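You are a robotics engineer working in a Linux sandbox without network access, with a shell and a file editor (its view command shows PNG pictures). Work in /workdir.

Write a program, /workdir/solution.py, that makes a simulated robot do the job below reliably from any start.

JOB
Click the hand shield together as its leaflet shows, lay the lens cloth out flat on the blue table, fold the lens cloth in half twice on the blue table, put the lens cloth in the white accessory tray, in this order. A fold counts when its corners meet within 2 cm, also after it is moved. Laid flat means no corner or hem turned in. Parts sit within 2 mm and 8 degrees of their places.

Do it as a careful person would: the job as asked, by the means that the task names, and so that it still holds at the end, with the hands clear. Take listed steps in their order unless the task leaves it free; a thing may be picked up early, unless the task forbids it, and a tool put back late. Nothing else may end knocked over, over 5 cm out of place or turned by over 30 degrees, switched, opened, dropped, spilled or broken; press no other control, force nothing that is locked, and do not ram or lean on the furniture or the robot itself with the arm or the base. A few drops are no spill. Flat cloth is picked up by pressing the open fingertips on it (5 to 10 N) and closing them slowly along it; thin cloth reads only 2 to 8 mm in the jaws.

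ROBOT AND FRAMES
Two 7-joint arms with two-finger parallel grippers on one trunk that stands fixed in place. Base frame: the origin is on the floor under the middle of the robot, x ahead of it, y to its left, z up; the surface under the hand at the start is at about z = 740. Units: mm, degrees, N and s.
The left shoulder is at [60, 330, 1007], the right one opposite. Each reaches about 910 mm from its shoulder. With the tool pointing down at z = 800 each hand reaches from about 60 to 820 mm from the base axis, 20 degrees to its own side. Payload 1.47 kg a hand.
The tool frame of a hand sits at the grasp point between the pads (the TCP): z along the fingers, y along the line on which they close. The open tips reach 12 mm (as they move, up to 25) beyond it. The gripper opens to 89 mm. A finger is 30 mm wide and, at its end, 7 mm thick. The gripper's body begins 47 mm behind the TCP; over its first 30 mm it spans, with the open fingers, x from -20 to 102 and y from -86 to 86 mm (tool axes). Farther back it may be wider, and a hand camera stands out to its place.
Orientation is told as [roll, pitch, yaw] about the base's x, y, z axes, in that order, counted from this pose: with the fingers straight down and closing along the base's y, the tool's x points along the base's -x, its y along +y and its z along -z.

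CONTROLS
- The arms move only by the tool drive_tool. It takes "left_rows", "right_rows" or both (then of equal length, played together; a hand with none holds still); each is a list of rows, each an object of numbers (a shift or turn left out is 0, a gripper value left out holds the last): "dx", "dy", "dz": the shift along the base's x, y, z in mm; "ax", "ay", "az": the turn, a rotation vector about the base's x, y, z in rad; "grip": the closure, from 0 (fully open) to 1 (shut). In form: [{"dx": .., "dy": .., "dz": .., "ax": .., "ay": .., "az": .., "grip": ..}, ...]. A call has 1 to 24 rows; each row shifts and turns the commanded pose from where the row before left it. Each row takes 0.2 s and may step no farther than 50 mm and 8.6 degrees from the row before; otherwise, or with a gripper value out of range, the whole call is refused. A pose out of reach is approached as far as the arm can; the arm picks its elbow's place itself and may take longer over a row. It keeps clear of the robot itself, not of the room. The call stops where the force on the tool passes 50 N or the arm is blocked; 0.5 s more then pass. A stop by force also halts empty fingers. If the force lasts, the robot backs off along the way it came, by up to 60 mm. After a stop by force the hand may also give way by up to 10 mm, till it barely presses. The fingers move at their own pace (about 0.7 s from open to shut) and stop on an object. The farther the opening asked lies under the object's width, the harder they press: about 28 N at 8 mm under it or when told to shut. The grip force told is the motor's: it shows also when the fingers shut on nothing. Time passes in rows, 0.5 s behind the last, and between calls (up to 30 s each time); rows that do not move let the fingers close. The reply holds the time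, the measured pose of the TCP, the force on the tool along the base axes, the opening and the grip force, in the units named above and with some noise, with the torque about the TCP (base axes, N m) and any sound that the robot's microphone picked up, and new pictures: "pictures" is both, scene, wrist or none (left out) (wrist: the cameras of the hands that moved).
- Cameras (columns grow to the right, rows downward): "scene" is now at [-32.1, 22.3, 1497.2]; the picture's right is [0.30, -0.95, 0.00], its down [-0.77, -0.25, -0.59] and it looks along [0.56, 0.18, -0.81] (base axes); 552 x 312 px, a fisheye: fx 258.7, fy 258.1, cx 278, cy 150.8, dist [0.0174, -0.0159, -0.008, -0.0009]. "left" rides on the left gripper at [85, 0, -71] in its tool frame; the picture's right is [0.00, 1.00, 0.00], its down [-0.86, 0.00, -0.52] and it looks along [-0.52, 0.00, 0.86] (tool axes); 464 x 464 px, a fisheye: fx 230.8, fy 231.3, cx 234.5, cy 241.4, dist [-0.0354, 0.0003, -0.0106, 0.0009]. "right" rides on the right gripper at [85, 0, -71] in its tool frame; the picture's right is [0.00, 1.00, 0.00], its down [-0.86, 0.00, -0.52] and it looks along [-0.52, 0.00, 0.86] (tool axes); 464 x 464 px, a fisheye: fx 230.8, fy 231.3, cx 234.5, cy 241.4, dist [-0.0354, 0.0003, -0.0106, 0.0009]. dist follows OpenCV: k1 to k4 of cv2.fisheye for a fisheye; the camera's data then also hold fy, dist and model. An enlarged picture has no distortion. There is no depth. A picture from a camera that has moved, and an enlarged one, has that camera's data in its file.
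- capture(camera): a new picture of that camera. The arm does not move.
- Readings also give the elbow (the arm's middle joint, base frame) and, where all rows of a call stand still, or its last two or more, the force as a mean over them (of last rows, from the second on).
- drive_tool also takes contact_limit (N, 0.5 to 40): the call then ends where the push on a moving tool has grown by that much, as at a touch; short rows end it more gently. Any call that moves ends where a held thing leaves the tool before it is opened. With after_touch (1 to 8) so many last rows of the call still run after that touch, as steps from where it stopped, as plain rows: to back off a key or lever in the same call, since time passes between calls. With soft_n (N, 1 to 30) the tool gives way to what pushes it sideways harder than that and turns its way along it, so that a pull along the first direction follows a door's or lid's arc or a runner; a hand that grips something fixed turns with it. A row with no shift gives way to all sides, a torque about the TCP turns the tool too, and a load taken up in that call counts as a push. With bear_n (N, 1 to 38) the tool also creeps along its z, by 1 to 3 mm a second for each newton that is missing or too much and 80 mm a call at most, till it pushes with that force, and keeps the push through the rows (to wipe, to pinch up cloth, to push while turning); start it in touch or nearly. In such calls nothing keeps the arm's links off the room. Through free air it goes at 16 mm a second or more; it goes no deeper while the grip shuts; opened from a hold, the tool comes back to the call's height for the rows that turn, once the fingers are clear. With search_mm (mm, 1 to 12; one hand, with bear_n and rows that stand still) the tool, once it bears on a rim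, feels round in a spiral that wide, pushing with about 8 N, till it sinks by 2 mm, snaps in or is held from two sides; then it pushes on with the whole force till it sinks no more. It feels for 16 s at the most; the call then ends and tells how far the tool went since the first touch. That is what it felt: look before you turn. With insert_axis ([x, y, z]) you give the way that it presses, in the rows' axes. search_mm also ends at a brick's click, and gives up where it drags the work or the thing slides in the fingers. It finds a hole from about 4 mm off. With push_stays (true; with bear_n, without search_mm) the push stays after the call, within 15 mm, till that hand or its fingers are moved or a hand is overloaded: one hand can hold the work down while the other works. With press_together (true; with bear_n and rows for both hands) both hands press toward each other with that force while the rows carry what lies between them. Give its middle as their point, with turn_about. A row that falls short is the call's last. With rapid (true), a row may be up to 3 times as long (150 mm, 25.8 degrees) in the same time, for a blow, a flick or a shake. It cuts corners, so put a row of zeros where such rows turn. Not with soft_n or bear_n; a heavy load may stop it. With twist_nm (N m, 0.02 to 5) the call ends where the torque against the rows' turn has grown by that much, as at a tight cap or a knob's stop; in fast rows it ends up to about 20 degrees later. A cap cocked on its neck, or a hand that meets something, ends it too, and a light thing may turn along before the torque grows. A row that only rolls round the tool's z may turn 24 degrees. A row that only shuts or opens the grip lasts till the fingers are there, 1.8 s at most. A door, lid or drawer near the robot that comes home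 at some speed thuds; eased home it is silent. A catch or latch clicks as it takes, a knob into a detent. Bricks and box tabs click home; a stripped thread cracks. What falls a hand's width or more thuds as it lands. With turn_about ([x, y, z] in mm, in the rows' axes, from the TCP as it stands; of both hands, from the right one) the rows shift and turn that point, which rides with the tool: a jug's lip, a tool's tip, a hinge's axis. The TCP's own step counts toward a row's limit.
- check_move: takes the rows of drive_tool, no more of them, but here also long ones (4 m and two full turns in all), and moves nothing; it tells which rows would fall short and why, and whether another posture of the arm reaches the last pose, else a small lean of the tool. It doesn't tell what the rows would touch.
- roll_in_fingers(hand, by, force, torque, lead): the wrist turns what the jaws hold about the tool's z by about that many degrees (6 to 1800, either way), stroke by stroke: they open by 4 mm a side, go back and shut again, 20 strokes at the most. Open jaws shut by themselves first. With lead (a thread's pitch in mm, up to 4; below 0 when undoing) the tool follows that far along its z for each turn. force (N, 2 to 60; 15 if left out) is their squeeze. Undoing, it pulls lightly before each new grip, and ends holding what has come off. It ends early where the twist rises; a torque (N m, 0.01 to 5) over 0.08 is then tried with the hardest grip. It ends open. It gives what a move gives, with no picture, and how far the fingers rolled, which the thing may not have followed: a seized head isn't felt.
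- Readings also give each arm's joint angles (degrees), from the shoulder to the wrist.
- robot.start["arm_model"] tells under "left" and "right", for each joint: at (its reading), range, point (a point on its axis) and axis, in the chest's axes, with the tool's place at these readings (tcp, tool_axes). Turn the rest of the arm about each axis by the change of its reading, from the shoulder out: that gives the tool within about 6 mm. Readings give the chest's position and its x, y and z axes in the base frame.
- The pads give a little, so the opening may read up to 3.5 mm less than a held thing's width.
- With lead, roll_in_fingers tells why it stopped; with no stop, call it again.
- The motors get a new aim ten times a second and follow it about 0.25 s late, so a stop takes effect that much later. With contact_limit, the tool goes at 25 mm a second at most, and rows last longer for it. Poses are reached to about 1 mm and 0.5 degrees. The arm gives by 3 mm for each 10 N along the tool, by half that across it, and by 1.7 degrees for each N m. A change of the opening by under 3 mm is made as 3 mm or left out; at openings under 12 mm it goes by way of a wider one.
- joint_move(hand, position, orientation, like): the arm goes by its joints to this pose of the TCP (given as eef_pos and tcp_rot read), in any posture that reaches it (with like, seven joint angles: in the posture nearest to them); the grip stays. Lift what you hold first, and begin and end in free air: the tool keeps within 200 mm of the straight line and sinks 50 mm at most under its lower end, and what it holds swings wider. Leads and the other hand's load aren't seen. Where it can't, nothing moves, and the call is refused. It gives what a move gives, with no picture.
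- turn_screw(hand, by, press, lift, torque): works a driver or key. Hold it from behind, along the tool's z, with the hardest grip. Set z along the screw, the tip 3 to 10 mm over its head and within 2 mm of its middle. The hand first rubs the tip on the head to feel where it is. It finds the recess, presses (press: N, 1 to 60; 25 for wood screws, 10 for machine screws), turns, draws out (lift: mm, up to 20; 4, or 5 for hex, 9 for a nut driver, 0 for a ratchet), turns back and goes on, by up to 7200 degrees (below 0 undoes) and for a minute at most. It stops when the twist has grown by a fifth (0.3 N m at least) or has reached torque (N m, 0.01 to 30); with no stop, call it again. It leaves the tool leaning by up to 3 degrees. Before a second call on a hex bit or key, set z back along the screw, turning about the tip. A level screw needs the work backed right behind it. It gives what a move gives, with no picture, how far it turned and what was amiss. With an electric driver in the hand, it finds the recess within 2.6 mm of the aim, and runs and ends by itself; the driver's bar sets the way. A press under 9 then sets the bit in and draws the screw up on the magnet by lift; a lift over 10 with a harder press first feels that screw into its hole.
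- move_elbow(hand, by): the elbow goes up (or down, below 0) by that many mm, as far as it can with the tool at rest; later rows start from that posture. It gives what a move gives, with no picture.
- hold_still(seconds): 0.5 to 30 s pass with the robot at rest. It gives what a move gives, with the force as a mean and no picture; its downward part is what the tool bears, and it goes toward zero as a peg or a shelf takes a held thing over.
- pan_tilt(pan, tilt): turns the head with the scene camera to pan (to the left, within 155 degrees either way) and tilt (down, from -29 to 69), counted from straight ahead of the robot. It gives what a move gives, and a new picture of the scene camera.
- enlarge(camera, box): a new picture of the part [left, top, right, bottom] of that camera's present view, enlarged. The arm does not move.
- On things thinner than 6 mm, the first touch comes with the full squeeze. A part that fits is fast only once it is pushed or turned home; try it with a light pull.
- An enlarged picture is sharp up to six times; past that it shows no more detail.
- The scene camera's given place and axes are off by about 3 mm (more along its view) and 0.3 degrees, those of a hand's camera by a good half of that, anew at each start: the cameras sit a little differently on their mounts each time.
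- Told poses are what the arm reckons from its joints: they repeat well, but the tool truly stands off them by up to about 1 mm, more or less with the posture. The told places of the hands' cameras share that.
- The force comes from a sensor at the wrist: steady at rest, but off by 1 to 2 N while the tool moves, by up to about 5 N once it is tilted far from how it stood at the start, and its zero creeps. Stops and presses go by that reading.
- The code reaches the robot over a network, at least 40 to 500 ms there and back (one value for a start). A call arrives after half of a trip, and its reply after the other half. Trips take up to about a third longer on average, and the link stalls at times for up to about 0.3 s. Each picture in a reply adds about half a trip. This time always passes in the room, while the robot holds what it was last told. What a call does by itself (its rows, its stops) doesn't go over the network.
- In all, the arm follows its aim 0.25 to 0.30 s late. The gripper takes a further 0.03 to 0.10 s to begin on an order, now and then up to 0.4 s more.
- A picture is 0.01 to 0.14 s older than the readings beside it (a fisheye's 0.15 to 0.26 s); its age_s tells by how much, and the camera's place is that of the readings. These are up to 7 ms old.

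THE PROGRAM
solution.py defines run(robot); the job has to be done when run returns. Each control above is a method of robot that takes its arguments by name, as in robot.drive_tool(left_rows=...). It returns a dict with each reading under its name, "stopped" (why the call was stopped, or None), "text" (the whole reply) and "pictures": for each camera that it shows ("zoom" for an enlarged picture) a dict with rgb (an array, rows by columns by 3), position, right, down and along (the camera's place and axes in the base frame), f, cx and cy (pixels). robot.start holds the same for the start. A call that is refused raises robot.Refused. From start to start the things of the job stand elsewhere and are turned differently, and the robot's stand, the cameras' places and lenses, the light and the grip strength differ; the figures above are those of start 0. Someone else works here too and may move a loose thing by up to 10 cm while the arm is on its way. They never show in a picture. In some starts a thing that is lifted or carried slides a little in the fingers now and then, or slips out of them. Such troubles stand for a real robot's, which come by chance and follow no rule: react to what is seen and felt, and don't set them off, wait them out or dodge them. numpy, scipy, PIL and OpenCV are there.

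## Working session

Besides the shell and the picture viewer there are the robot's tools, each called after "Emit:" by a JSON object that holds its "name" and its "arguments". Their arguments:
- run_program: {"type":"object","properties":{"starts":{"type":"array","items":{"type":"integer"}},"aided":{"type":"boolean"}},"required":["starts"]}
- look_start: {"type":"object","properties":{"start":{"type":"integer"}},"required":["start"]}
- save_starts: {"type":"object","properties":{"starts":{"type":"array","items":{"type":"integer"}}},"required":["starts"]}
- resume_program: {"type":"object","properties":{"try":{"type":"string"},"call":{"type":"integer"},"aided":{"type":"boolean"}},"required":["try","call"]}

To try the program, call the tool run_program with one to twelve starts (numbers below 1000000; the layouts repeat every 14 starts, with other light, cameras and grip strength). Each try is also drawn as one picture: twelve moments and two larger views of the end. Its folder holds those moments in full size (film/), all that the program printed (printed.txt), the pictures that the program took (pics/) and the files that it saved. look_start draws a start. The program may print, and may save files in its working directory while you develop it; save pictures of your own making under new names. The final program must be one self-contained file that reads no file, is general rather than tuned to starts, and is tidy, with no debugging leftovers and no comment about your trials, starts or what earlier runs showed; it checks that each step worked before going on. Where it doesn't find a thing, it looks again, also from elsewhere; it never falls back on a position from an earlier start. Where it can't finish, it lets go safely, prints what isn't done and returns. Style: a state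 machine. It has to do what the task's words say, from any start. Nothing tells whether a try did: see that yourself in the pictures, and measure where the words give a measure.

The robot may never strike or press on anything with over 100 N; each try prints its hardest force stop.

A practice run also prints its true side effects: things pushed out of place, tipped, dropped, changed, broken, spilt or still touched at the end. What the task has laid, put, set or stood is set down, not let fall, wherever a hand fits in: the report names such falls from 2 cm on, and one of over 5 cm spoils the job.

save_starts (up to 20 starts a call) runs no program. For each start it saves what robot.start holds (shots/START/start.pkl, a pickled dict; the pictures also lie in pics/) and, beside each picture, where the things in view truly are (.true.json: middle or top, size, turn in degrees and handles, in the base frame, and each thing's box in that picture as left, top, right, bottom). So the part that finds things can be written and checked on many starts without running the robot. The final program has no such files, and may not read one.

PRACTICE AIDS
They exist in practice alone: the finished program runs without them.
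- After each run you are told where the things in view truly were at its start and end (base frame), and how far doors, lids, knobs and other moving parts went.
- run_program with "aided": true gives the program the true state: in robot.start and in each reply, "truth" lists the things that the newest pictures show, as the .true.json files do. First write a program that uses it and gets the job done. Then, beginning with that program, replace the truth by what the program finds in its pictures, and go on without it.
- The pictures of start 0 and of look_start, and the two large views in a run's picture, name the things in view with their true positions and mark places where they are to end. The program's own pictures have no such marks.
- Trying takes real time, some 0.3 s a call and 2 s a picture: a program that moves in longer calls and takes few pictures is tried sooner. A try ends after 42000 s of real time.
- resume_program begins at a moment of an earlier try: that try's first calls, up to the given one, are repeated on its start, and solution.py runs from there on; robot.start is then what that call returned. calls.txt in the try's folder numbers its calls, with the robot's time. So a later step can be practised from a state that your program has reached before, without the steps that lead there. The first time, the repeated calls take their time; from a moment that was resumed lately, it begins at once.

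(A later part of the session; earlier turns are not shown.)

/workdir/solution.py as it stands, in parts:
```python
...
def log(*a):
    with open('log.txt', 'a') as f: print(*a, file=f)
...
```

```bash
cd /workdir/dev; cat > v36.py <<'E'
import glob,re,sys,numpy as np,collections
rows=[]
for d in sorted(sum([glob.glob('/workdir/runs/%s_start*'%r) for r in sys.argv[1:]],[])):
    st={}; hist=[]
    for l in open(d+'/log.txt'):
        if l[0]=='t':
            t=float(l.split()[0][1:])
            for m in re.finditer(r' ([lr]) \[.*?\] \[.*?\] F\[(.*?)\] T\[.*?\] w([\d.]+)/([\d.]+)',l): st[m[1]]=(float(m[3]),float(m[4]),float(m[2].split(',')[2]))
            hist.append((t,dict(st)))
        elif l.startswith('  pinch'):
            hands=re.findall(r'(\w)\[',l)
            for h in hands:
                rows.append((d[-3:],len(hands),h,round(hist[-2][0]-hist[-3][0],1),hist[-3][1][h],hist[-2][1][h],hist[-1][1][h]))
by=collections.defaultdict(list)
for r in rows: by[r[1],r[2]].append(r)
for k,v in sorted(by.items()):
    print(k,len(v),'dur',np.percentile([r[3] for r in v],[10,50,90]),'weak',sum(r[6][1]<12 for r in v),'empty',sum(r[6][0]<1 for r in v))
    for r in v:
        if r[6][1]<20: print('   ',r)
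E
python3 v36.py 039 040
```

```text
(1, 'l') 157 dur [2.06 5.8  6.1 ] weak 58 empty 8
    ('112', 1, 'l', 5.9, (42.7, 2.0, 11.8), (3.5, 4.3, 10.4), (2.8, 3.2, -0.2))
    ('112', 1, 'l', 5.8, (45.5, 1.9, 11.8), (2.4, 8.5, 13.4), (2.1, 7.8, 0.4))
    ('113', 1, 'l', 6.0, (46.1, 1.9, 10.2), (2.4, 12.0, 11.2), (2.4, 11.7, -0.1))
    ('114', 1, 'l', 5.8, (45.3, 1.6, 9.7), (2.1, 6.4, 11.2), (2.1, 6.5, 0.2))
    ('114', 1, 'l', 2.2, (42.3, 1.4, 9.0), (3.2, 7.6, 11.4), (3.2, 7.0, 0.1))
    ('114', 1, 'l', 5.8, (46.0, 1.9, 10.8), (2.8, 6.0, 11.9), (2.1, 3.8, -0.2))
    ('114', 1, 'l', 5.8, (46.0, 1.9, 11.0), (2.8, 9.8, 11.6), (2.3, 8.4, -0.2))
    ('115', 1, 'l', 5.9, (45.3, 0.9, 10.3), (2.1, 9.4, 10.3), (2.1, 9.5, -0.2))
    ('116', 1, 'l', 6.0, (51.3, 1.9, 10.6), (4.1, 6.9, 14.8), (2.9, 4.1, -0.5))
    ('117', 1, 'l', 6.1, (44.9, 0.3, 7.9), (2.0, 8.7, 8.8), (2.0, 8.5, -0.3))
    ('117', 1, 'l', 6.0, (45.9, 1.4, 10.2), (2.4, 6.4, 10.0), (2.4, 5.9, -0.5))
    ('118', 1, 'l', 5.9, (45.6, 2.0, 12.0), (3.6, 8.5, 12.3), (2.1, 4.4, -1.0))
    ('119', 1, 'l', 6.0, (46.1, 2.0, 10.6), (2.3, 8.8, 13.5), (2.3, 9.6, 0.0))
    ('120', 1, 'l', 5.8, (43.5, 1.9, 9.5), (1.9, 8.8, 12.2), (1.9, 8.9, -0.3))
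    ('120', 1, 'l', 5.8, (42.2, 1.0, 9.2), (3.2, 11.9, 11.8), (3.2, 11.0, 0.5))
    ('121', 1, 'l', 6.0, (42.8, 1.0, 8.4), (2.3, 11.6, 10.0), (2.3, 11.6, 0.0))
    ('121', 1, 'l', 6.0, (46.4, 2.9, 14.1), (2.0, 8.5, 13.0), (2.0, 8.7, -0.1))
    ('121', 1, 'l', 6.1, (42.5, 0.8, 9.6), (2.9, 11.2, 9.4), (1.6, 7.1, 0.1))
    ('122', 1, 'l', 6.2, (41.9, 1.3, 5.6), (6.8, 9.4, 8.2), (5.6, 5.1, 0.1))
    ('122', 1, 'l', 6.2, (45.3, 1.3, 9.1), (2.5, 3.7, 10.2), (1.9, 3.2, 0.1))
    ('122', 1, 'l', 6.1, (45.3, 1.1, 8.5), (3.7, 9.7, 9.2), (3.1, 7.9, 0.4))
    ('122', 1, 'l', 6.1, (41.9, 1.4, 8.1), (3.7, 8.9, 8.5), (3.1, 7.3, 0.4))
    ('122', 1, 'l', 6.2, (45.3, 1.6, 8.0), (2.5, 7.0, 9.8), (2.5, 7.1, 0.6))
    ('123', 1, 'l', 5.8, (45.4, 1.3, 8.0), (2.6, 4.9, 9.8), (2.6, 3.9, 0.1))
    ('123', 1, 'l', 5.9, (45.1, 0.9, 6.1), (2.6, 9.5, 7.9), (2.6, 9.1, -0.1))
    ('124', 1, 'l', 2.3, (42.4, 1.0, 7.3), (8.1, 16.7, 7.7), (7.5, 15.2, 0.1))
    ('124', 1, 'l', 2.2, (42.4, 0.9, 7.1), (4.4, 17.7, 9.7), (2.1, 10.7, 0.6))
    ('124', 1, 'l', 2.5, (42.4, 1.1, 7.1), (10.4, 26.7, 10.5), (2.9, 12.9, 0.2))
    ('124', 1, 'l', 5.9, (42.1, 1.4, 9.5), (2.1, 10.4, 9.5), (2.1, 10.6, 0.0))
    ('124', 1, 'l', 6.0, (42.1, 0.9, 7.7), (6.5, 7.9, 9.1), (5.2, 4.0, 0.8))
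    ('124', 1, 'l', 6.0, (41.6, 1.5, 8.7), (2.9, 4.8, 8.7), (2.1, 3.5, 0.9))
    ('124', 1, 'l', 6.0, (41.6, 0.5, 8.4), (2.1, 8.9, 8.9), (2.1, 9.7, 1.0))
    ('125', 1, 'l', 6.4, (42.4, 1.3, 8.4), (4.0, 8.9, 10.1), (2.4, 4.4, 0.6))
    ('125', 1, 'l', 6.3, (45.6, 2.0, 9.2), (2.4, 10.7, 11.0), (2.0, 9.6, 0.1))
    ('126', 1, 'l', 5.8, (48.5, 1.6, 10.0), (3.0, 11.4, 11.5), (2.2, 10.3, -0.5))
    ('126', 1, 'l', 5.8, (45.5, 1.6, 9.0), (2.2, 3.6, 10.9), (2.2, 3.7, -0.2))
    ('126', 1, 'l', 2.0, (45.5, 1.9, 9.4), (8.5, 26.4, 11.7), (3.0, 10.9, -0.1))
    ('126', 1, 'l', 5.8, (42.5, 1.4, 7.2), (0.4, 2.7, 8.2), (0.0, 0.2, -0.5))
    ('127', 1, 'l', 6.0, (42.2, 1.0, 7.2), (2.9, 5.9, 8.6), (2.9, 5.6, -0.4))
    ('128', 1, 'l', 5.8, (41.9, 1.9, 8.5), (0.4, 0.7, 11.4), (0.0, 0.2, -0.3))
    ('129', 1, 'l', 5.8, (38.9, 1.8, 12.8), (2.3, 5.0, 11.8), (2.1, 5.0, -0.2))
    ('129', 1, 'l', 5.8, (40.7, 1.5, 9.7), (3.1, 5.6, 11.0), (2.3, 3.6, 0.5))
    ('130', 1, 'l', 2.3, (42.4, 1.6, 8.9), (7.6, 25.1, 11.0), (2.9, 12.6, 0.7))
    ('130', 1, 'l', 2.2, (42.0, 1.3, 6.9), (6.5, 19.9, 8.9), (1.9, 7.2, 0.9))
    ('130', 1, 'l', 6.1, (41.5, 0.5, 7.4), (2.9, 4.1, 7.9), (2.9, 3.4, 1.1))
    ('130', 1, 'l', 2.1, (40.0, 0.3, 8.3), (3.1, 8.9, 9.5), (3.1, 9.1, 0.0))
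    ('130', 1, 'l', 6.1, (40.4, 1.5, 9.6), (4.0, 9.0, 9.3), (2.9, 4.8, 0.3))
    ('130', 1, 'l', 2.3, (42.4, 1.6, 10.3), (2.9, 9.7, 10.7), (2.9, 9.5, 0.5))
    ('130', 1, 'l', 6.0, (41.5, 0.1, 5.0), (1.9, 4.7, 6.2), (1.9, 4.4, 1.1))
    ('130', 1, 'l', 2.3, (42.8, 2.0, 10.3), (3.1, 13.3, 11.4), (3.1, 13.6, 0.3))
    ('132', 1, 'l', 6.0, (42.9, 1.6, 10.1), (4.1, 11.2, 11.6), (3.5, 9.9, -0.3))
    ('132', 1, 'l', 6.0, (40.5, 1.6, 8.2), (2.4, 4.3, 7.6), (2.4, 3.4, 0.3))
    ('132', 1, 'l', 6.0, (48.3, 1.9, 11.0), (3.5, 6.2, 11.6), (3.2, 4.3, 0.2))
    ('133', 1, 'l', 5.9, (41.7, 0.6, 9.9), (2.7, 5.6, 9.7), (2.1, 3.3, 0.3))
    ('133', 1, 'l', 1.9, (37.5, 1.7, 9.9), (6.3, 18.5, 11.1), (6.0, 18.0, 0.7))
    ('133', 1, 'l', 5.9, (36.9, 0.7, 8.7), (2.4, 7.9, 8.5), (2.1, 6.9, 0.0))
    ('133', 1, 'l', 5.9, (42.3, 2.7, 5.9), (3.6, 8.0, 9.7), (2.7, 4.6, 0.3))
    ('134', 1, 'l', 6.3, (48.4, 1.7, 9.8), (3.5, 8.4, 13.2), (3.1, 6.8, 0.0))
    ('134', 1, 'l', 6.3, (41.7, 1.5, 10.8), (2.3, 5.7, 12.0), (2.0, 5.8, 0.2))
    ('134', 1, 'l', 6.3, (33.5, 2.3, 10.6), (2.3, 10.3, 9.1), (2.0, 10.5, -0.4))
    ('135', 1, 'l', 5.9, (42.8, 0.8, 7.5), (3.2, 7.6, 10.2), (3.2, 7.2, 0.0))
    ('135', 1, 'l', 5.9, (41.6, 1.3, 10.0), (3.2, 4.2, 11.4), (2.8, 2.9, 0.0))
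    ('135', 1, 'l', 5.9, (40.0, 2.2, 10.2), (3.6, 7.1, 11.9), (2.8, 4.8, 0.0))
(1, 'r') 97 dur [1.86 5.8  6.1 ] weak 49 empty 4
    ('113', 1, 'r', 5.9, (45.1, 1.2, 8.5), (1.9, 8.4, 8.2), (1.9, 9.1, -0.6))
    ('113', 1, 'r', 6.0, (49.9, 1.4, 6.8), (3.2, 5.1, 8.7), (2.4, 3.4, -0.5))
    ('113', 1, 'r', 6.0, (45.6, 1.2, 6.2), (1.9, 8.3, 7.3), (1.9, 9.1, -0.4))
    ('114', 1, 'r', 5.8, (45.5, 0.6, 6.7), (2.1, 8.7, 6.6), (2.1, 8.3, -0.5))
    ('114', 1, 'r', 5.8, (45.5, 1.0, 6.3), (2.1, 3.7, 6.2), (2.1, 3.1, -1.0))
    ('115', 1, 'r', 5.9, (45.6, 0.0, 5.6), (2.1, 7.6, 6.2), (2.1, 7.8, -0.1))
    ('115', 1, 'r', 5.8, (50.1, 1.1, 6.5), (2.7, 7.6, 5.6), (2.7, 7.0, -0.1))
    ('117', 1, 'r', 6.0, (45.2, 0.7, 6.8), (3.7, 7.7, 7.9), (3.1, 6.9, -0.1))
    ('117', 1, 'r', 6.0, (45.6, 0.5, 7.5), (2.0, 8.2, 8.0), (2.0, 8.0, -0.2))
    ('117', 1, 'r', 6.0, (50.7, 1.3, 7.2), (3.1, 7.4, 8.7), (2.7, 5.8, -0.6))
    ('117', 1, 'r', 6.0, (45.6, 0.6, 6.0), (2.4, 7.1, 7.1), (2.0, 6.8, -0.2))
    ('118', 1, 'r', 5.8, (45.2, 0.5, 6.5), (3.2, 12.8, 7.5), (1.5, 9.0, 0.4))
    ('119', 1, 'r', 6.1, (45.2, 0.9, 8.5), (2.9, 4.9, 8.1), (2.3, 2.7, -0.2))
    ('120', 1, 'r', 5.8, (45.1, 0.7, 6.2), (0.0, 0.8, 6.1), (0.0, 0.0, 0.3))
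    ('120', 1, 'r', 5.8, (50.6, 1.1, 6.7), (2.9, 4.1, 7.3), (2.9, 4.2, 0.3))
    ('121', 1, 'r', 6.1, (50.8, 0.6, 6.4), (4.9, 4.9, 7.8), (4.3, 3.9, 1.6))
    ('122', 1, 'r', 6.2, (45.6, 0.9, 6.4), (1.9, 8.8, 7.0), (1.9, 8.3, -0.5))
    ('122', 1, 'r', 6.1, (45.0, 0.0, 5.6), (2.5, 6.6, 5.8), (2.5, 6.5, -0.6))
    ('123', 1, 'r', 5.8, (45.1, 1.2, 8.1), (2.9, 5.9, 7.8), (2.6, 4.9, -0.1))
    ('123', 1, 'r', 5.9, (45.4, 1.7, 6.0), (2.6, 9.3, 7.5), (2.6, 9.1, -0.1))
    ('123', 1, 'r', 2.0, (45.1, 1.1, 6.8), (8.0, 16.9, 8.5), (7.7, 16.4, -0.1))
    ('124', 1, 'r', 6.1, (40.8, 0.5, 6.2), (3.9, 5.4, 6.9), (3.9, 4.7, -0.2))
    ('124', 1, 'r', 6.0, (41.6, 0.6, 6.9), (4.4, 6.3, 8.0), (3.9, 5.3, 0.4))
    ('124', 1, 'r', 6.1, (41.1, 0.2, 6.8), (2.9, 6.5, 7.7), (2.3, 4.8, 0.0))
    ('124', 1, 'r', 6.0, (41.1, 1.1, 8.4), (2.1, 4.4, 7.9), (2.1, 4.4, 0.5))
    ('125', 1, 'r', 6.3, (48.8, 0.6, 7.1), (2.4, 7.5, 7.8), (2.4, 7.1, 0.8))
    ('125', 1, 'r', 6.2, (39.6, 0.4, 7.4), (2.8, 10.0, 7.5), (2.8, 9.4, 0.2))
    ('125', 1, 'r', 6.3, (40.4, 1.0, 8.4), (6.4, 8.4, 7.0), (4.4, 3.8, 0.9))
    ('126', 1, 'r', 5.8, (41.1, 0.9, 5.8), (3.7, 5.5, 6.0), (2.2, 2.7, -0.2))
    ('126', 1, 'r', 5.8, (40.3, 0.8, 6.3), (3.0, 4.5, 6.3), (1.9, 3.0, -0.3))
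    ('127', 1, 'r', 6.1, (41.3, 0.3, 7.9), (2.6, 12.3, 7.6), (2.6, 12.3, 0.0))
    ('127', 1, 'r', 6.0, (40.6, 0.8, 6.6), (2.6, 5.4, 6.1), (1.9, 4.2, -0.4))
    ('127', 1, 'r', 6.1, (41.6, 1.0, 6.8), (3.2, 4.6, 6.2), (2.9, 3.2, 0.0))
    ('127', 1, 'r', 6.1, (41.6, 0.8, 7.1), (2.6, 5.7, 6.5), (1.9, 5.9, 0.2))
    ('128', 1, 'r', 5.8, (41.2, 0.8, 6.2), (3.2, 7.2, 6.3), (3.2, 6.9, -0.5))
    ('128', 1, 'r', 5.8, (41.2, 1.0, 6.4), (2.0, 4.1, 7.4), (2.0, 3.7, -0.4))
    ('128', 1, 'r', 5.8, (41.2, 1.0, 5.9), (2.9, 4.2, 4.9), (2.9, 3.7, -0.9))
    ('129', 1, 'r', 5.8, (48.1, 1.3, 5.8), (2.7, 11.6, 6.4), (2.1, 9.5, 0.0))
    ('129', 1, 'r', 2.0, (39.9, 0.6, 7.1), (8.4, 17.6, 6.5), (8.0, 16.1, 0.4))
    ('130', 1, 'r', 6.1, (41.2, 0.3, 7.7), (2.4, 6.0, 7.9), (2.4, 5.5, 0.2))
    ('130', 1, 'r', 6.1, (40.4, 0.2, 8.0), (3.1, 10.3, 8.1), (1.9, 7.2, 1.0))
    ('130', 1, 'r', 6.1, (41.5, 1.2, 6.9), (2.4, 11.5, 7.3), (1.9, 10.9, 0.7))
    ('132', 1, 'r', 6.0, (41.3, 0.5, 6.1), (1.9, 6.0, 5.8), (1.9, 5.3, 0.1))
    ('132', 1, 'r', 2.5, (39.7, 0.1, 6.7), (10.0, 27.2, 7.3), (1.9, 6.1, -0.2))
    ('133', 1, 'r', 5.9, (48.9, 1.5, 7.1), (0.0, 0.4, 7.8), (0.0, 0.1, -1.0))
    ('133', 1, 'r', 5.8, (56.4, 1.6, 7.8), (2.4, 11.8, 10.0), (2.4, 11.6, -0.9))
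    ('133', 1, 'r', 1.9, (40.5, 1.6, 9.8), (8.4, 24.8, 9.5), (2.4, 7.9, -1.6))
    ('134', 1, 'r', 6.2, (41.0, 0.4, 6.2), (2.3, 3.9, 5.7), (2.3, 4.1, -0.6))
    ('134', 1, 'r', 2.6, (48.4, 0.8, 7.1), (6.2, 14.4, 7.7), (2.3, 3.6, 0.0))
    ('134', 1, 'r', 6.3, (41.0, 1.3, 8.5), (3.9, 4.1, 6.8), (3.5, 3.5, -0.4))
    ('135', 1, 'r', 5.8, (41.2, 0.4, 6.7), (2.4, 5.7, 6.1), (2.4, 5.1, -0.6))
    ('135', 1, 'r', 5.8, (40.8, 0.9, 6.9), (2.0, 3.7, 6.7), (2.0, 3.7, -1.1))
(2, 'l') 97 dur [5.8 5.9 6.1] weak 58 empty 4
    ('112', 2, 'l', 5.9, (45.1, 1.1, 7.6), (2.4, 11.1, 12.1), (2.4, 10.8, -0.1))
    ('112', 2, 'l', 5.9, (45.1, 0.2, 7.5), (2.4, 10.6, 11.6), (2.4, 10.6, -0.1))
    ('112', 2, 'l', 5.9, (45.8, 2.2, 10.5), (2.4, 4.0, 12.8), (2.4, 3.3, -0.2))
    ('112', 2, 'l', 5.9, (45.5, 1.5, 7.8), (2.4, 4.5, 11.3), (2.4, 4.1, 0.0))
    ('112', 2, 'l', 5.8, (44.1, 1.1, 7.6), (2.4, 8.2, 10.7), (2.4, 7.7, -0.1))
    ('113', 2, 'l', 5.9, (45.6, 1.8, 10.4), (3.2, 5.5, 12.4), (2.9, 4.0, -0.4))
    ('113', 2, 'l', 5.9, (45.1, 1.7, 7.9), (2.4, 6.5, 12.6), (2.4, 6.6, -0.1))
    ('113', 2, 'l', 6.0, (45.6, 1.9, 9.3), (3.2, 5.6, 13.5), (2.9, 5.3, 0.1))
    ('113', 2, 'l', 5.9, (45.6, 1.2, 8.1), (2.4, 9.6, 10.0), (2.4, 9.4, -0.1))
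    ('113', 2, 'l', 5.9, (45.6, 1.6, 9.2), (3.2, 9.7, 12.5), (2.4, 7.0, 0.1))
    ('114', 2, 'l', 5.8, (45.3, 1.8, 8.3), (2.3, 4.1, 10.5), (2.1, 4.1, 0.2))
    ('114', 2, 'l', 5.8, (45.3, 1.2, 8.0), (2.3, 5.2, 9.7), (2.3, 4.0, 0.0))
    ('115', 2, 'l', 5.8, (45.9, 2.4, 10.3), (2.7, 5.9, 13.4), (2.7, 5.2, -0.2))
    ('115', 2, 'l', 5.8, (45.3, 1.5, 8.6), (2.4, 10.8, 11.0), (2.4, 10.8, -0.3))
    ('115', 2, 'l', 5.8, (45.6, 2.2, 11.0), (2.4, 10.4, 13.3), (2.4, 10.0, -0.3))
    ('115', 2, 'l', 5.9, (45.6, 1.8, 8.8), (2.4, 9.8, 11.3), (2.4, 8.3, -0.1))
    ('116', 2, 'l', 6.0, (45.2, 1.6, 10.1), (3.5, 7.4, 11.0), (2.3, 3.7, -0.2))
    ('116', 2, 'l', 6.1, (46.1, 2.4, 11.1), (2.9, 6.8, 14.0), (2.3, 4.8, -0.1))
    ('116', 2, 'l', 6.1, (45.5, 2.6, 10.5), (3.2, 3.7, 12.7), (3.2, 3.8, 0.0))
    ('116', 2, 'l', 6.0, (45.5, 1.8, 10.0), (2.9, 8.7, 10.2), (2.3, 7.7, -0.1))
    ('117', 2, 'l', 6.0, (45.2, 1.9, 10.7), (4.1, 7.8, 13.6), (2.7, 4.5, -0.2))
    ('117', 2, 'l', 6.0, (45.6, 1.8, 8.5), (2.7, 10.6, 9.2), (2.0, 8.6, -0.9))
    ('117', 2, 'l', 6.0, (45.6, 3.7, 14.3), (2.4, 6.8, 14.9), (2.4, 6.3, -0.7))
    ('118', 2, 'l', 5.9, (45.6, 2.5, 10.3), (2.5, 12.4, 12.6), (2.5, 12.0, -0.6))
    ('118', 2, 'l', 5.8, (45.6, 1.7, 10.3), (2.5, 12.3, 13.1), (2.5, 11.9, -0.5))
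    ('118', 2, 'l', 5.8, (45.6, 2.0, 10.4), (3.2, 7.5, 13.8), (2.9, 6.3, -0.7))
    ('118', 2, 'l', 5.8, (46.0, 2.1, 9.4), (2.9, 3.7, 12.8), (2.9, 4.1, -0.4))
    ('118', 2, 'l', 5.9, (46.0, 2.2, 11.0), (3.2, 4.5, 13.1), (3.2, 4.1, -0.2))
    ('118', 2, 'l', 5.8, (46.0, 2.5, 10.9), (2.5, 5.5, 14.0), (2.9, 5.9, -0.8))
    ('119', 2, 'l', 6.1, (46.1, 2.4, 10.5), (2.0, 8.0, 15.0), (2.0, 8.3, -0.2))
    ('119', 2, 'l', 6.0, (45.2, 0.9, 8.0), (2.3, 5.1, 12.8), (2.0, 5.0, -0.3))
    ('119', 2, 'l', 6.0, (45.5, 1.9, 7.4), (3.2, 7.9, 10.4), (2.3, 5.6, -0.5))
    ('119', 2, 'l', 6.0, (45.5, 1.4, 9.1), (3.6, 6.9, 12.6), (2.9, 4.1, 0.0))
    ('120', 2, 'l', 5.8, (45.1, 2.7, 13.7), (2.6, 10.0, 15.4), (2.6, 8.7, -0.1))
    ('120', 2, 'l', 5.9, (45.1, 0.8, 7.8), (2.6, 8.8, 11.4), (2.6, 8.2, -0.2))
    ('120', 2, 'l', 5.8, (45.1, 1.1, 8.3), (3.2, 7.5, 11.9), (1.9, 4.8, -0.2))
    ('120', 2, 'l', 5.8, (46.1, 2.0, 11.1), (1.3, 8.8, 14.2), (1.3, 8.2, 0.3))
    ('121', 2, 'l', 6.1, (45.5, 1.7, 9.3), (3.2, 9.3, 10.6), (2.3, 8.0, 0.0))
    ('121', 2, 'l', 6.0, (45.2, 1.4, 8.5), (2.3, 3.8, 10.8), (2.3, 3.6, -0.1))
    ('121', 2, 'l', 6.1, (45.2, 1.5, 10.4), (2.0, 9.6, 14.0), (2.0, 9.8, 0.2))
    ('121', 2, 'l', 6.1, (45.5, 2.0, 10.5), (2.3, 11.9, 11.5), (2.0, 10.9, 0.2))
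    ('121', 2, 'l', 6.0, (45.5, 1.7, 10.2), (3.6, 8.2, 11.7), (3.2, 7.2, 0.3))
    ('122', 2, 'l', 6.1, (43.7, 0.0, 9.6), (2.5, 11.4, 13.3), (2.5, 11.9, 0.3))
    ('123', 2, 'l', 5.8, (45.4, 1.7, 8.2), (3.5, 8.5, 11.3), (2.9, 5.8, 0.6))
    ('123', 2, 'l', 5.9, (45.4, 1.1, 7.6), (2.6, 7.9, 10.2), (1.9, 6.6, 0.0))
    ('123', 2, 'l', 5.9, (45.4, 2.1, 9.3), (2.6, 9.5, 9.7), (2.6, 8.9, 0.1))
    ('123', 2, 'l', 5.9, (46.1, 1.2, 9.2), (2.9, 5.0, 11.8), (2.9, 4.6, -0.1))
    ('123', 2, 'l', 5.9, (45.1, 1.6, 9.0), (6.1, 16.9, 13.9), (2.9, 8.1, 0.2))
    ('125', 2, 'l', 6.4, (40.8, 0.6, 9.5), (3.2, 5.7, 11.7), (2.4, 3.2, -0.2))
    ('125', 2, 'l', 6.2, (40.8, 1.2, 9.1), (2.8, 3.8, 9.5), (2.4, 3.1, -0.1))
    ('126', 2, 'l', 5.8, (40.7, 1.3, 8.3), (2.2, 5.3, 9.4), (2.2, 4.9, 0.2))
    ('127', 2, 'l', 6.0, (40.6, 2.4, 13.7), (3.2, 5.8, 13.7), (2.6, 4.4, 0.0))
    ('129', 2, 'l', 5.9, (39.9, 0.2, 6.6), (2.3, 7.4, 7.6), (2.3, 6.3, 0.0))
    ('129', 2, 'l', 5.8, (39.9, 0.9, 8.5), (4.4, 7.6, 10.0), (2.3, 2.7, 0.4))
    ('129', 2, 'l', 5.8, (39.9, 0.6, 9.0), (3.1, 7.0, 8.4), (2.3, 4.4, 0.0))
    ('130', 2, 'l', 6.0, (40.4, 0.9, 8.0), (3.1, 8.5, 8.3), (2.4, 6.3, 0.5))
    ('130', 2, 'l', 6.1, (39.1, 1.0, 10.0), (3.6, 8.6, 11.6), (2.9, 5.6, 0.9))
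    ('132', 2, 'l', 6.1, (41.3, 1.5, 9.3), (1.9, 7.9, 10.3), (1.9, 7.6, 0.0))
    ('133', 2, 'l', 5.9, (40.5, 1.5, 9.6), (2.4, 4.6, 9.6), (2.4, 4.7, 0.3))
    ('133', 2, 'l', 5.9, (40.8, 1.8, 9.7), (2.4, 12.2, 8.3), (2.4, 12.5, 0.1))
(2, 'r') 97 dur [5.8 5.9 6.1] weak 50 empty 10
    ('112', 2, 'r', 5.9, (44.8, 0.1, 6.7), (2.1, 10.7, 7.2), (2.1, 9.2, 0.1))
    ('112', 2, 'r', 5.9, (45.5, 0.8, 6.8), (2.4, 6.8, 6.8), (2.4, 6.0, 0.0))
    ('112', 2, 'r', 5.9, (45.5, 0.5, 5.6), (2.4, 7.9, 5.9), (2.4, 7.9, -0.5))
    ('112', 2, 'r', 5.9, (45.5, 1.3, 8.2), (2.4, 5.7, 7.5), (2.4, 4.8, 0.3))
    ('112', 2, 'r', 5.8, (45.5, 0.5, 5.5), (2.4, 7.9, 6.0), (2.4, 7.4, 0.2))
    ('113', 2, 'r', 5.9, (46.1, 1.0, 7.3), (2.9, 7.0, 8.4), (2.4, 5.5, -0.7))
    ('113', 2, 'r', 5.9, (45.1, 1.1, 7.3), (0.3, 0.9, 7.1), (0.0, 0.1, -0.4))
    ('113', 2, 'r', 5.9, (45.6, 0.8, 7.9), (2.9, 5.2, 5.7), (2.9, 4.8, -0.7))
    ('114', 2, 'r', 5.8, (46.0, 0.8, 5.8), (2.1, 8.5, 6.8), (2.1, 8.0, -0.5))
    ('115', 2, 'r', 5.9, (44.7, 0.7, 6.0), (0.3, 0.4, 6.0), (0.0, 0.0, 0.0))
    ('116', 2, 'r', 6.0, (45.5, 1.0, 8.0), (2.3, 8.2, 6.5), (2.3, 7.5, 0.6))
    ('116', 2, 'r', 6.0, (44.7, 1.1, 7.5), (2.3, 7.3, 6.9), (2.3, 8.2, 0.6))
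    ('117', 2, 'r', 6.0, (45.6, 1.3, 6.9), (2.4, 7.4, 6.3), (2.4, 6.9, -0.4))
    ('118', 2, 'r', 5.9, (45.6, 0.8, 6.6), (2.1, 9.5, 6.4), (2.1, 8.8, 0.6))
    ('118', 2, 'r', 5.9, (45.6, 0.4, 6.6), (2.5, 7.2, 6.7), (2.5, 7.0, 0.1))
    ('118', 2, 'r', 5.8, (45.6, 1.0, 6.5), (2.1, 11.1, 7.5), (2.1, 11.6, 0.1))
    ('118', 2, 'r', 5.8, (44.8, 0.0, 6.6), (2.1, 10.6, 6.6), (2.1, 10.1, 0.2))
    ('118', 2, 'r', 5.9, (44.8, 0.4, 7.1), (2.5, 10.1, 6.3), (2.1, 10.2, 0.1))
    ('118', 2, 'r', 5.8, (45.2, 0.3, 6.1), (2.5, 9.7, 6.8), (2.1, 10.1, 0.5))
    ('119', 2, 'r', 6.1, (45.5, 1.5, 7.6), (2.3, 5.3, 7.1), (2.3, 4.4, -0.5))
    ('120', 2, 'r', 5.9, (46.1, 1.6, 7.8), (1.9, 9.8, 7.2), (1.9, 9.4, 0.1))
    ('120', 2, 'r', 5.8, (45.1, 0.6, 6.6), (2.6, 10.5, 7.6), (1.9, 10.0, 0.2))
    ('121', 2, 'r', 6.0, (45.5, 0.5, 6.3), (0.0, 0.1, 6.4), (0.0, 0.1, 0.5))
    ('121', 2, 'r', 6.1, (45.5, 0.6, 5.9), (2.3, 8.4, 5.5), (2.3, 8.6, 1.0))
    ('121', 2, 'r', 6.0, (45.5, 0.7, 6.1), (2.3, 5.9, 7.0), (2.3, 6.1, 0.7))
    ('123', 2, 'r', 5.8, (45.4, 0.4, 6.3), (3.2, 5.3, 6.3), (2.9, 3.9, 0.0))
    ('123', 2, 'r', 5.9, (45.4, 1.6, 8.3), (1.9, 8.9, 7.1), (1.9, 8.8, -0.4))
    ('123', 2, 'r', 5.9, (46.1, 0.6, 7.7), (2.9, 6.8, 6.2), (2.6, 5.8, -0.3))
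    ('123', 2, 'r', 5.9, (45.1, 1.2, 7.4), (3.2, 8.5, 7.3), (2.6, 6.5, 0.1))
    ('123', 2, 'r', 5.9, (45.1, 1.4, 7.1), (2.6, 9.1, 6.0), (2.6, 9.1, -0.3))
    ('125', 2, 'r', 6.4, (41.2, 0.8, 7.1), (0.4, 0.2, 6.8), (0.0, 0.0, 0.6))
    ('125', 2, 'r', 6.2, (40.0, 0.5, 6.7), (2.8, 5.5, 6.4), (2.4, 3.3, 0.6))
    ('125', 2, 'r', 6.4, (40.4, 1.2, 8.8), (2.4, 5.0, 7.7), (2.4, 4.7, 0.7))
    ('126', 2, 'r', 5.8, (40.7, 0.5, 6.2), (2.2, 4.9, 6.5), (1.9, 3.2, -0.1))
    ('126', 2, 'r', 5.8, (40.0, 0.4, 5.8), (1.9, 8.7, 6.0), (1.9, 8.8, -0.5))
    ('127', 2, 'r', 6.1, (39.7, 0.8, 5.4), (1.9, 4.1, 5.9), (1.9, 4.3, -0.3))
    ('127', 2, 'r', 6.0, (40.6, 1.3, 9.3), (3.5, 4.7, 8.2), (3.2, 3.8, 0.0))
    ('127', 2, 'r', 6.1, (40.6, 1.2, 7.3), (3.5, 7.5, 6.9), (3.5, 7.7, 0.0))
    ('128', 2, 'r', 5.9, (40.9, 0.8, 6.1), (2.3, 5.7, 6.0), (2.3, 4.6, -0.6))
    ('128', 2, 'r', 5.8, (41.2, 0.6, 7.0), (1.6, 3.5, 6.6), (1.3, 3.2, -0.9))
    ('129', 2, 'r', 5.8, (40.3, 0.3, 6.4), (2.3, 4.6, 6.4), (2.3, 3.4, 0.4))
    ('129', 2, 'r', 5.9, (40.3, 0.2, 5.7), (2.7, 9.4, 6.1), (2.7, 9.1, 0.3))
    ('130', 2, 'r', 6.0, (40.4, 0.2, 6.2), (2.4, 5.1, 6.8), (1.9, 4.9, 0.6))
    ('130', 2, 'r', 6.1, (40.4, 0.5, 7.7), (2.9, 8.3, 8.3), (2.4, 6.5, 1.2))
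    ('130', 2, 'r', 6.1, (41.5, 0.7, 7.5), (3.1, 7.0, 7.3), (2.4, 3.7, 0.1))
    ('132', 2, 'r', 6.1, (40.8, 1.1, 6.5), (4.3, 7.2, 6.6), (2.7, 2.4, 0.0))
    ('132', 2, 'r', 6.1, (41.3, 0.6, 6.0), (2.4, 5.3, 5.8), (2.4, 4.7, -0.8))
    ('134', 2, 'r', 6.4, (40.6, 1.2, 6.2), (2.3, 3.3, 7.4), (2.3, 3.1, -0.4))
    ('135', 2, 'r', 5.8, (41.6, 0.6, 5.3), (2.0, 10.1, 5.4), (2.0, 10.3, -0.9))
    ('135', 2, 'r', 5.8, (41.6, 0.7, 6.5), (2.0, 3.8, 6.1), (2.0, 3.9, -0.8))
```

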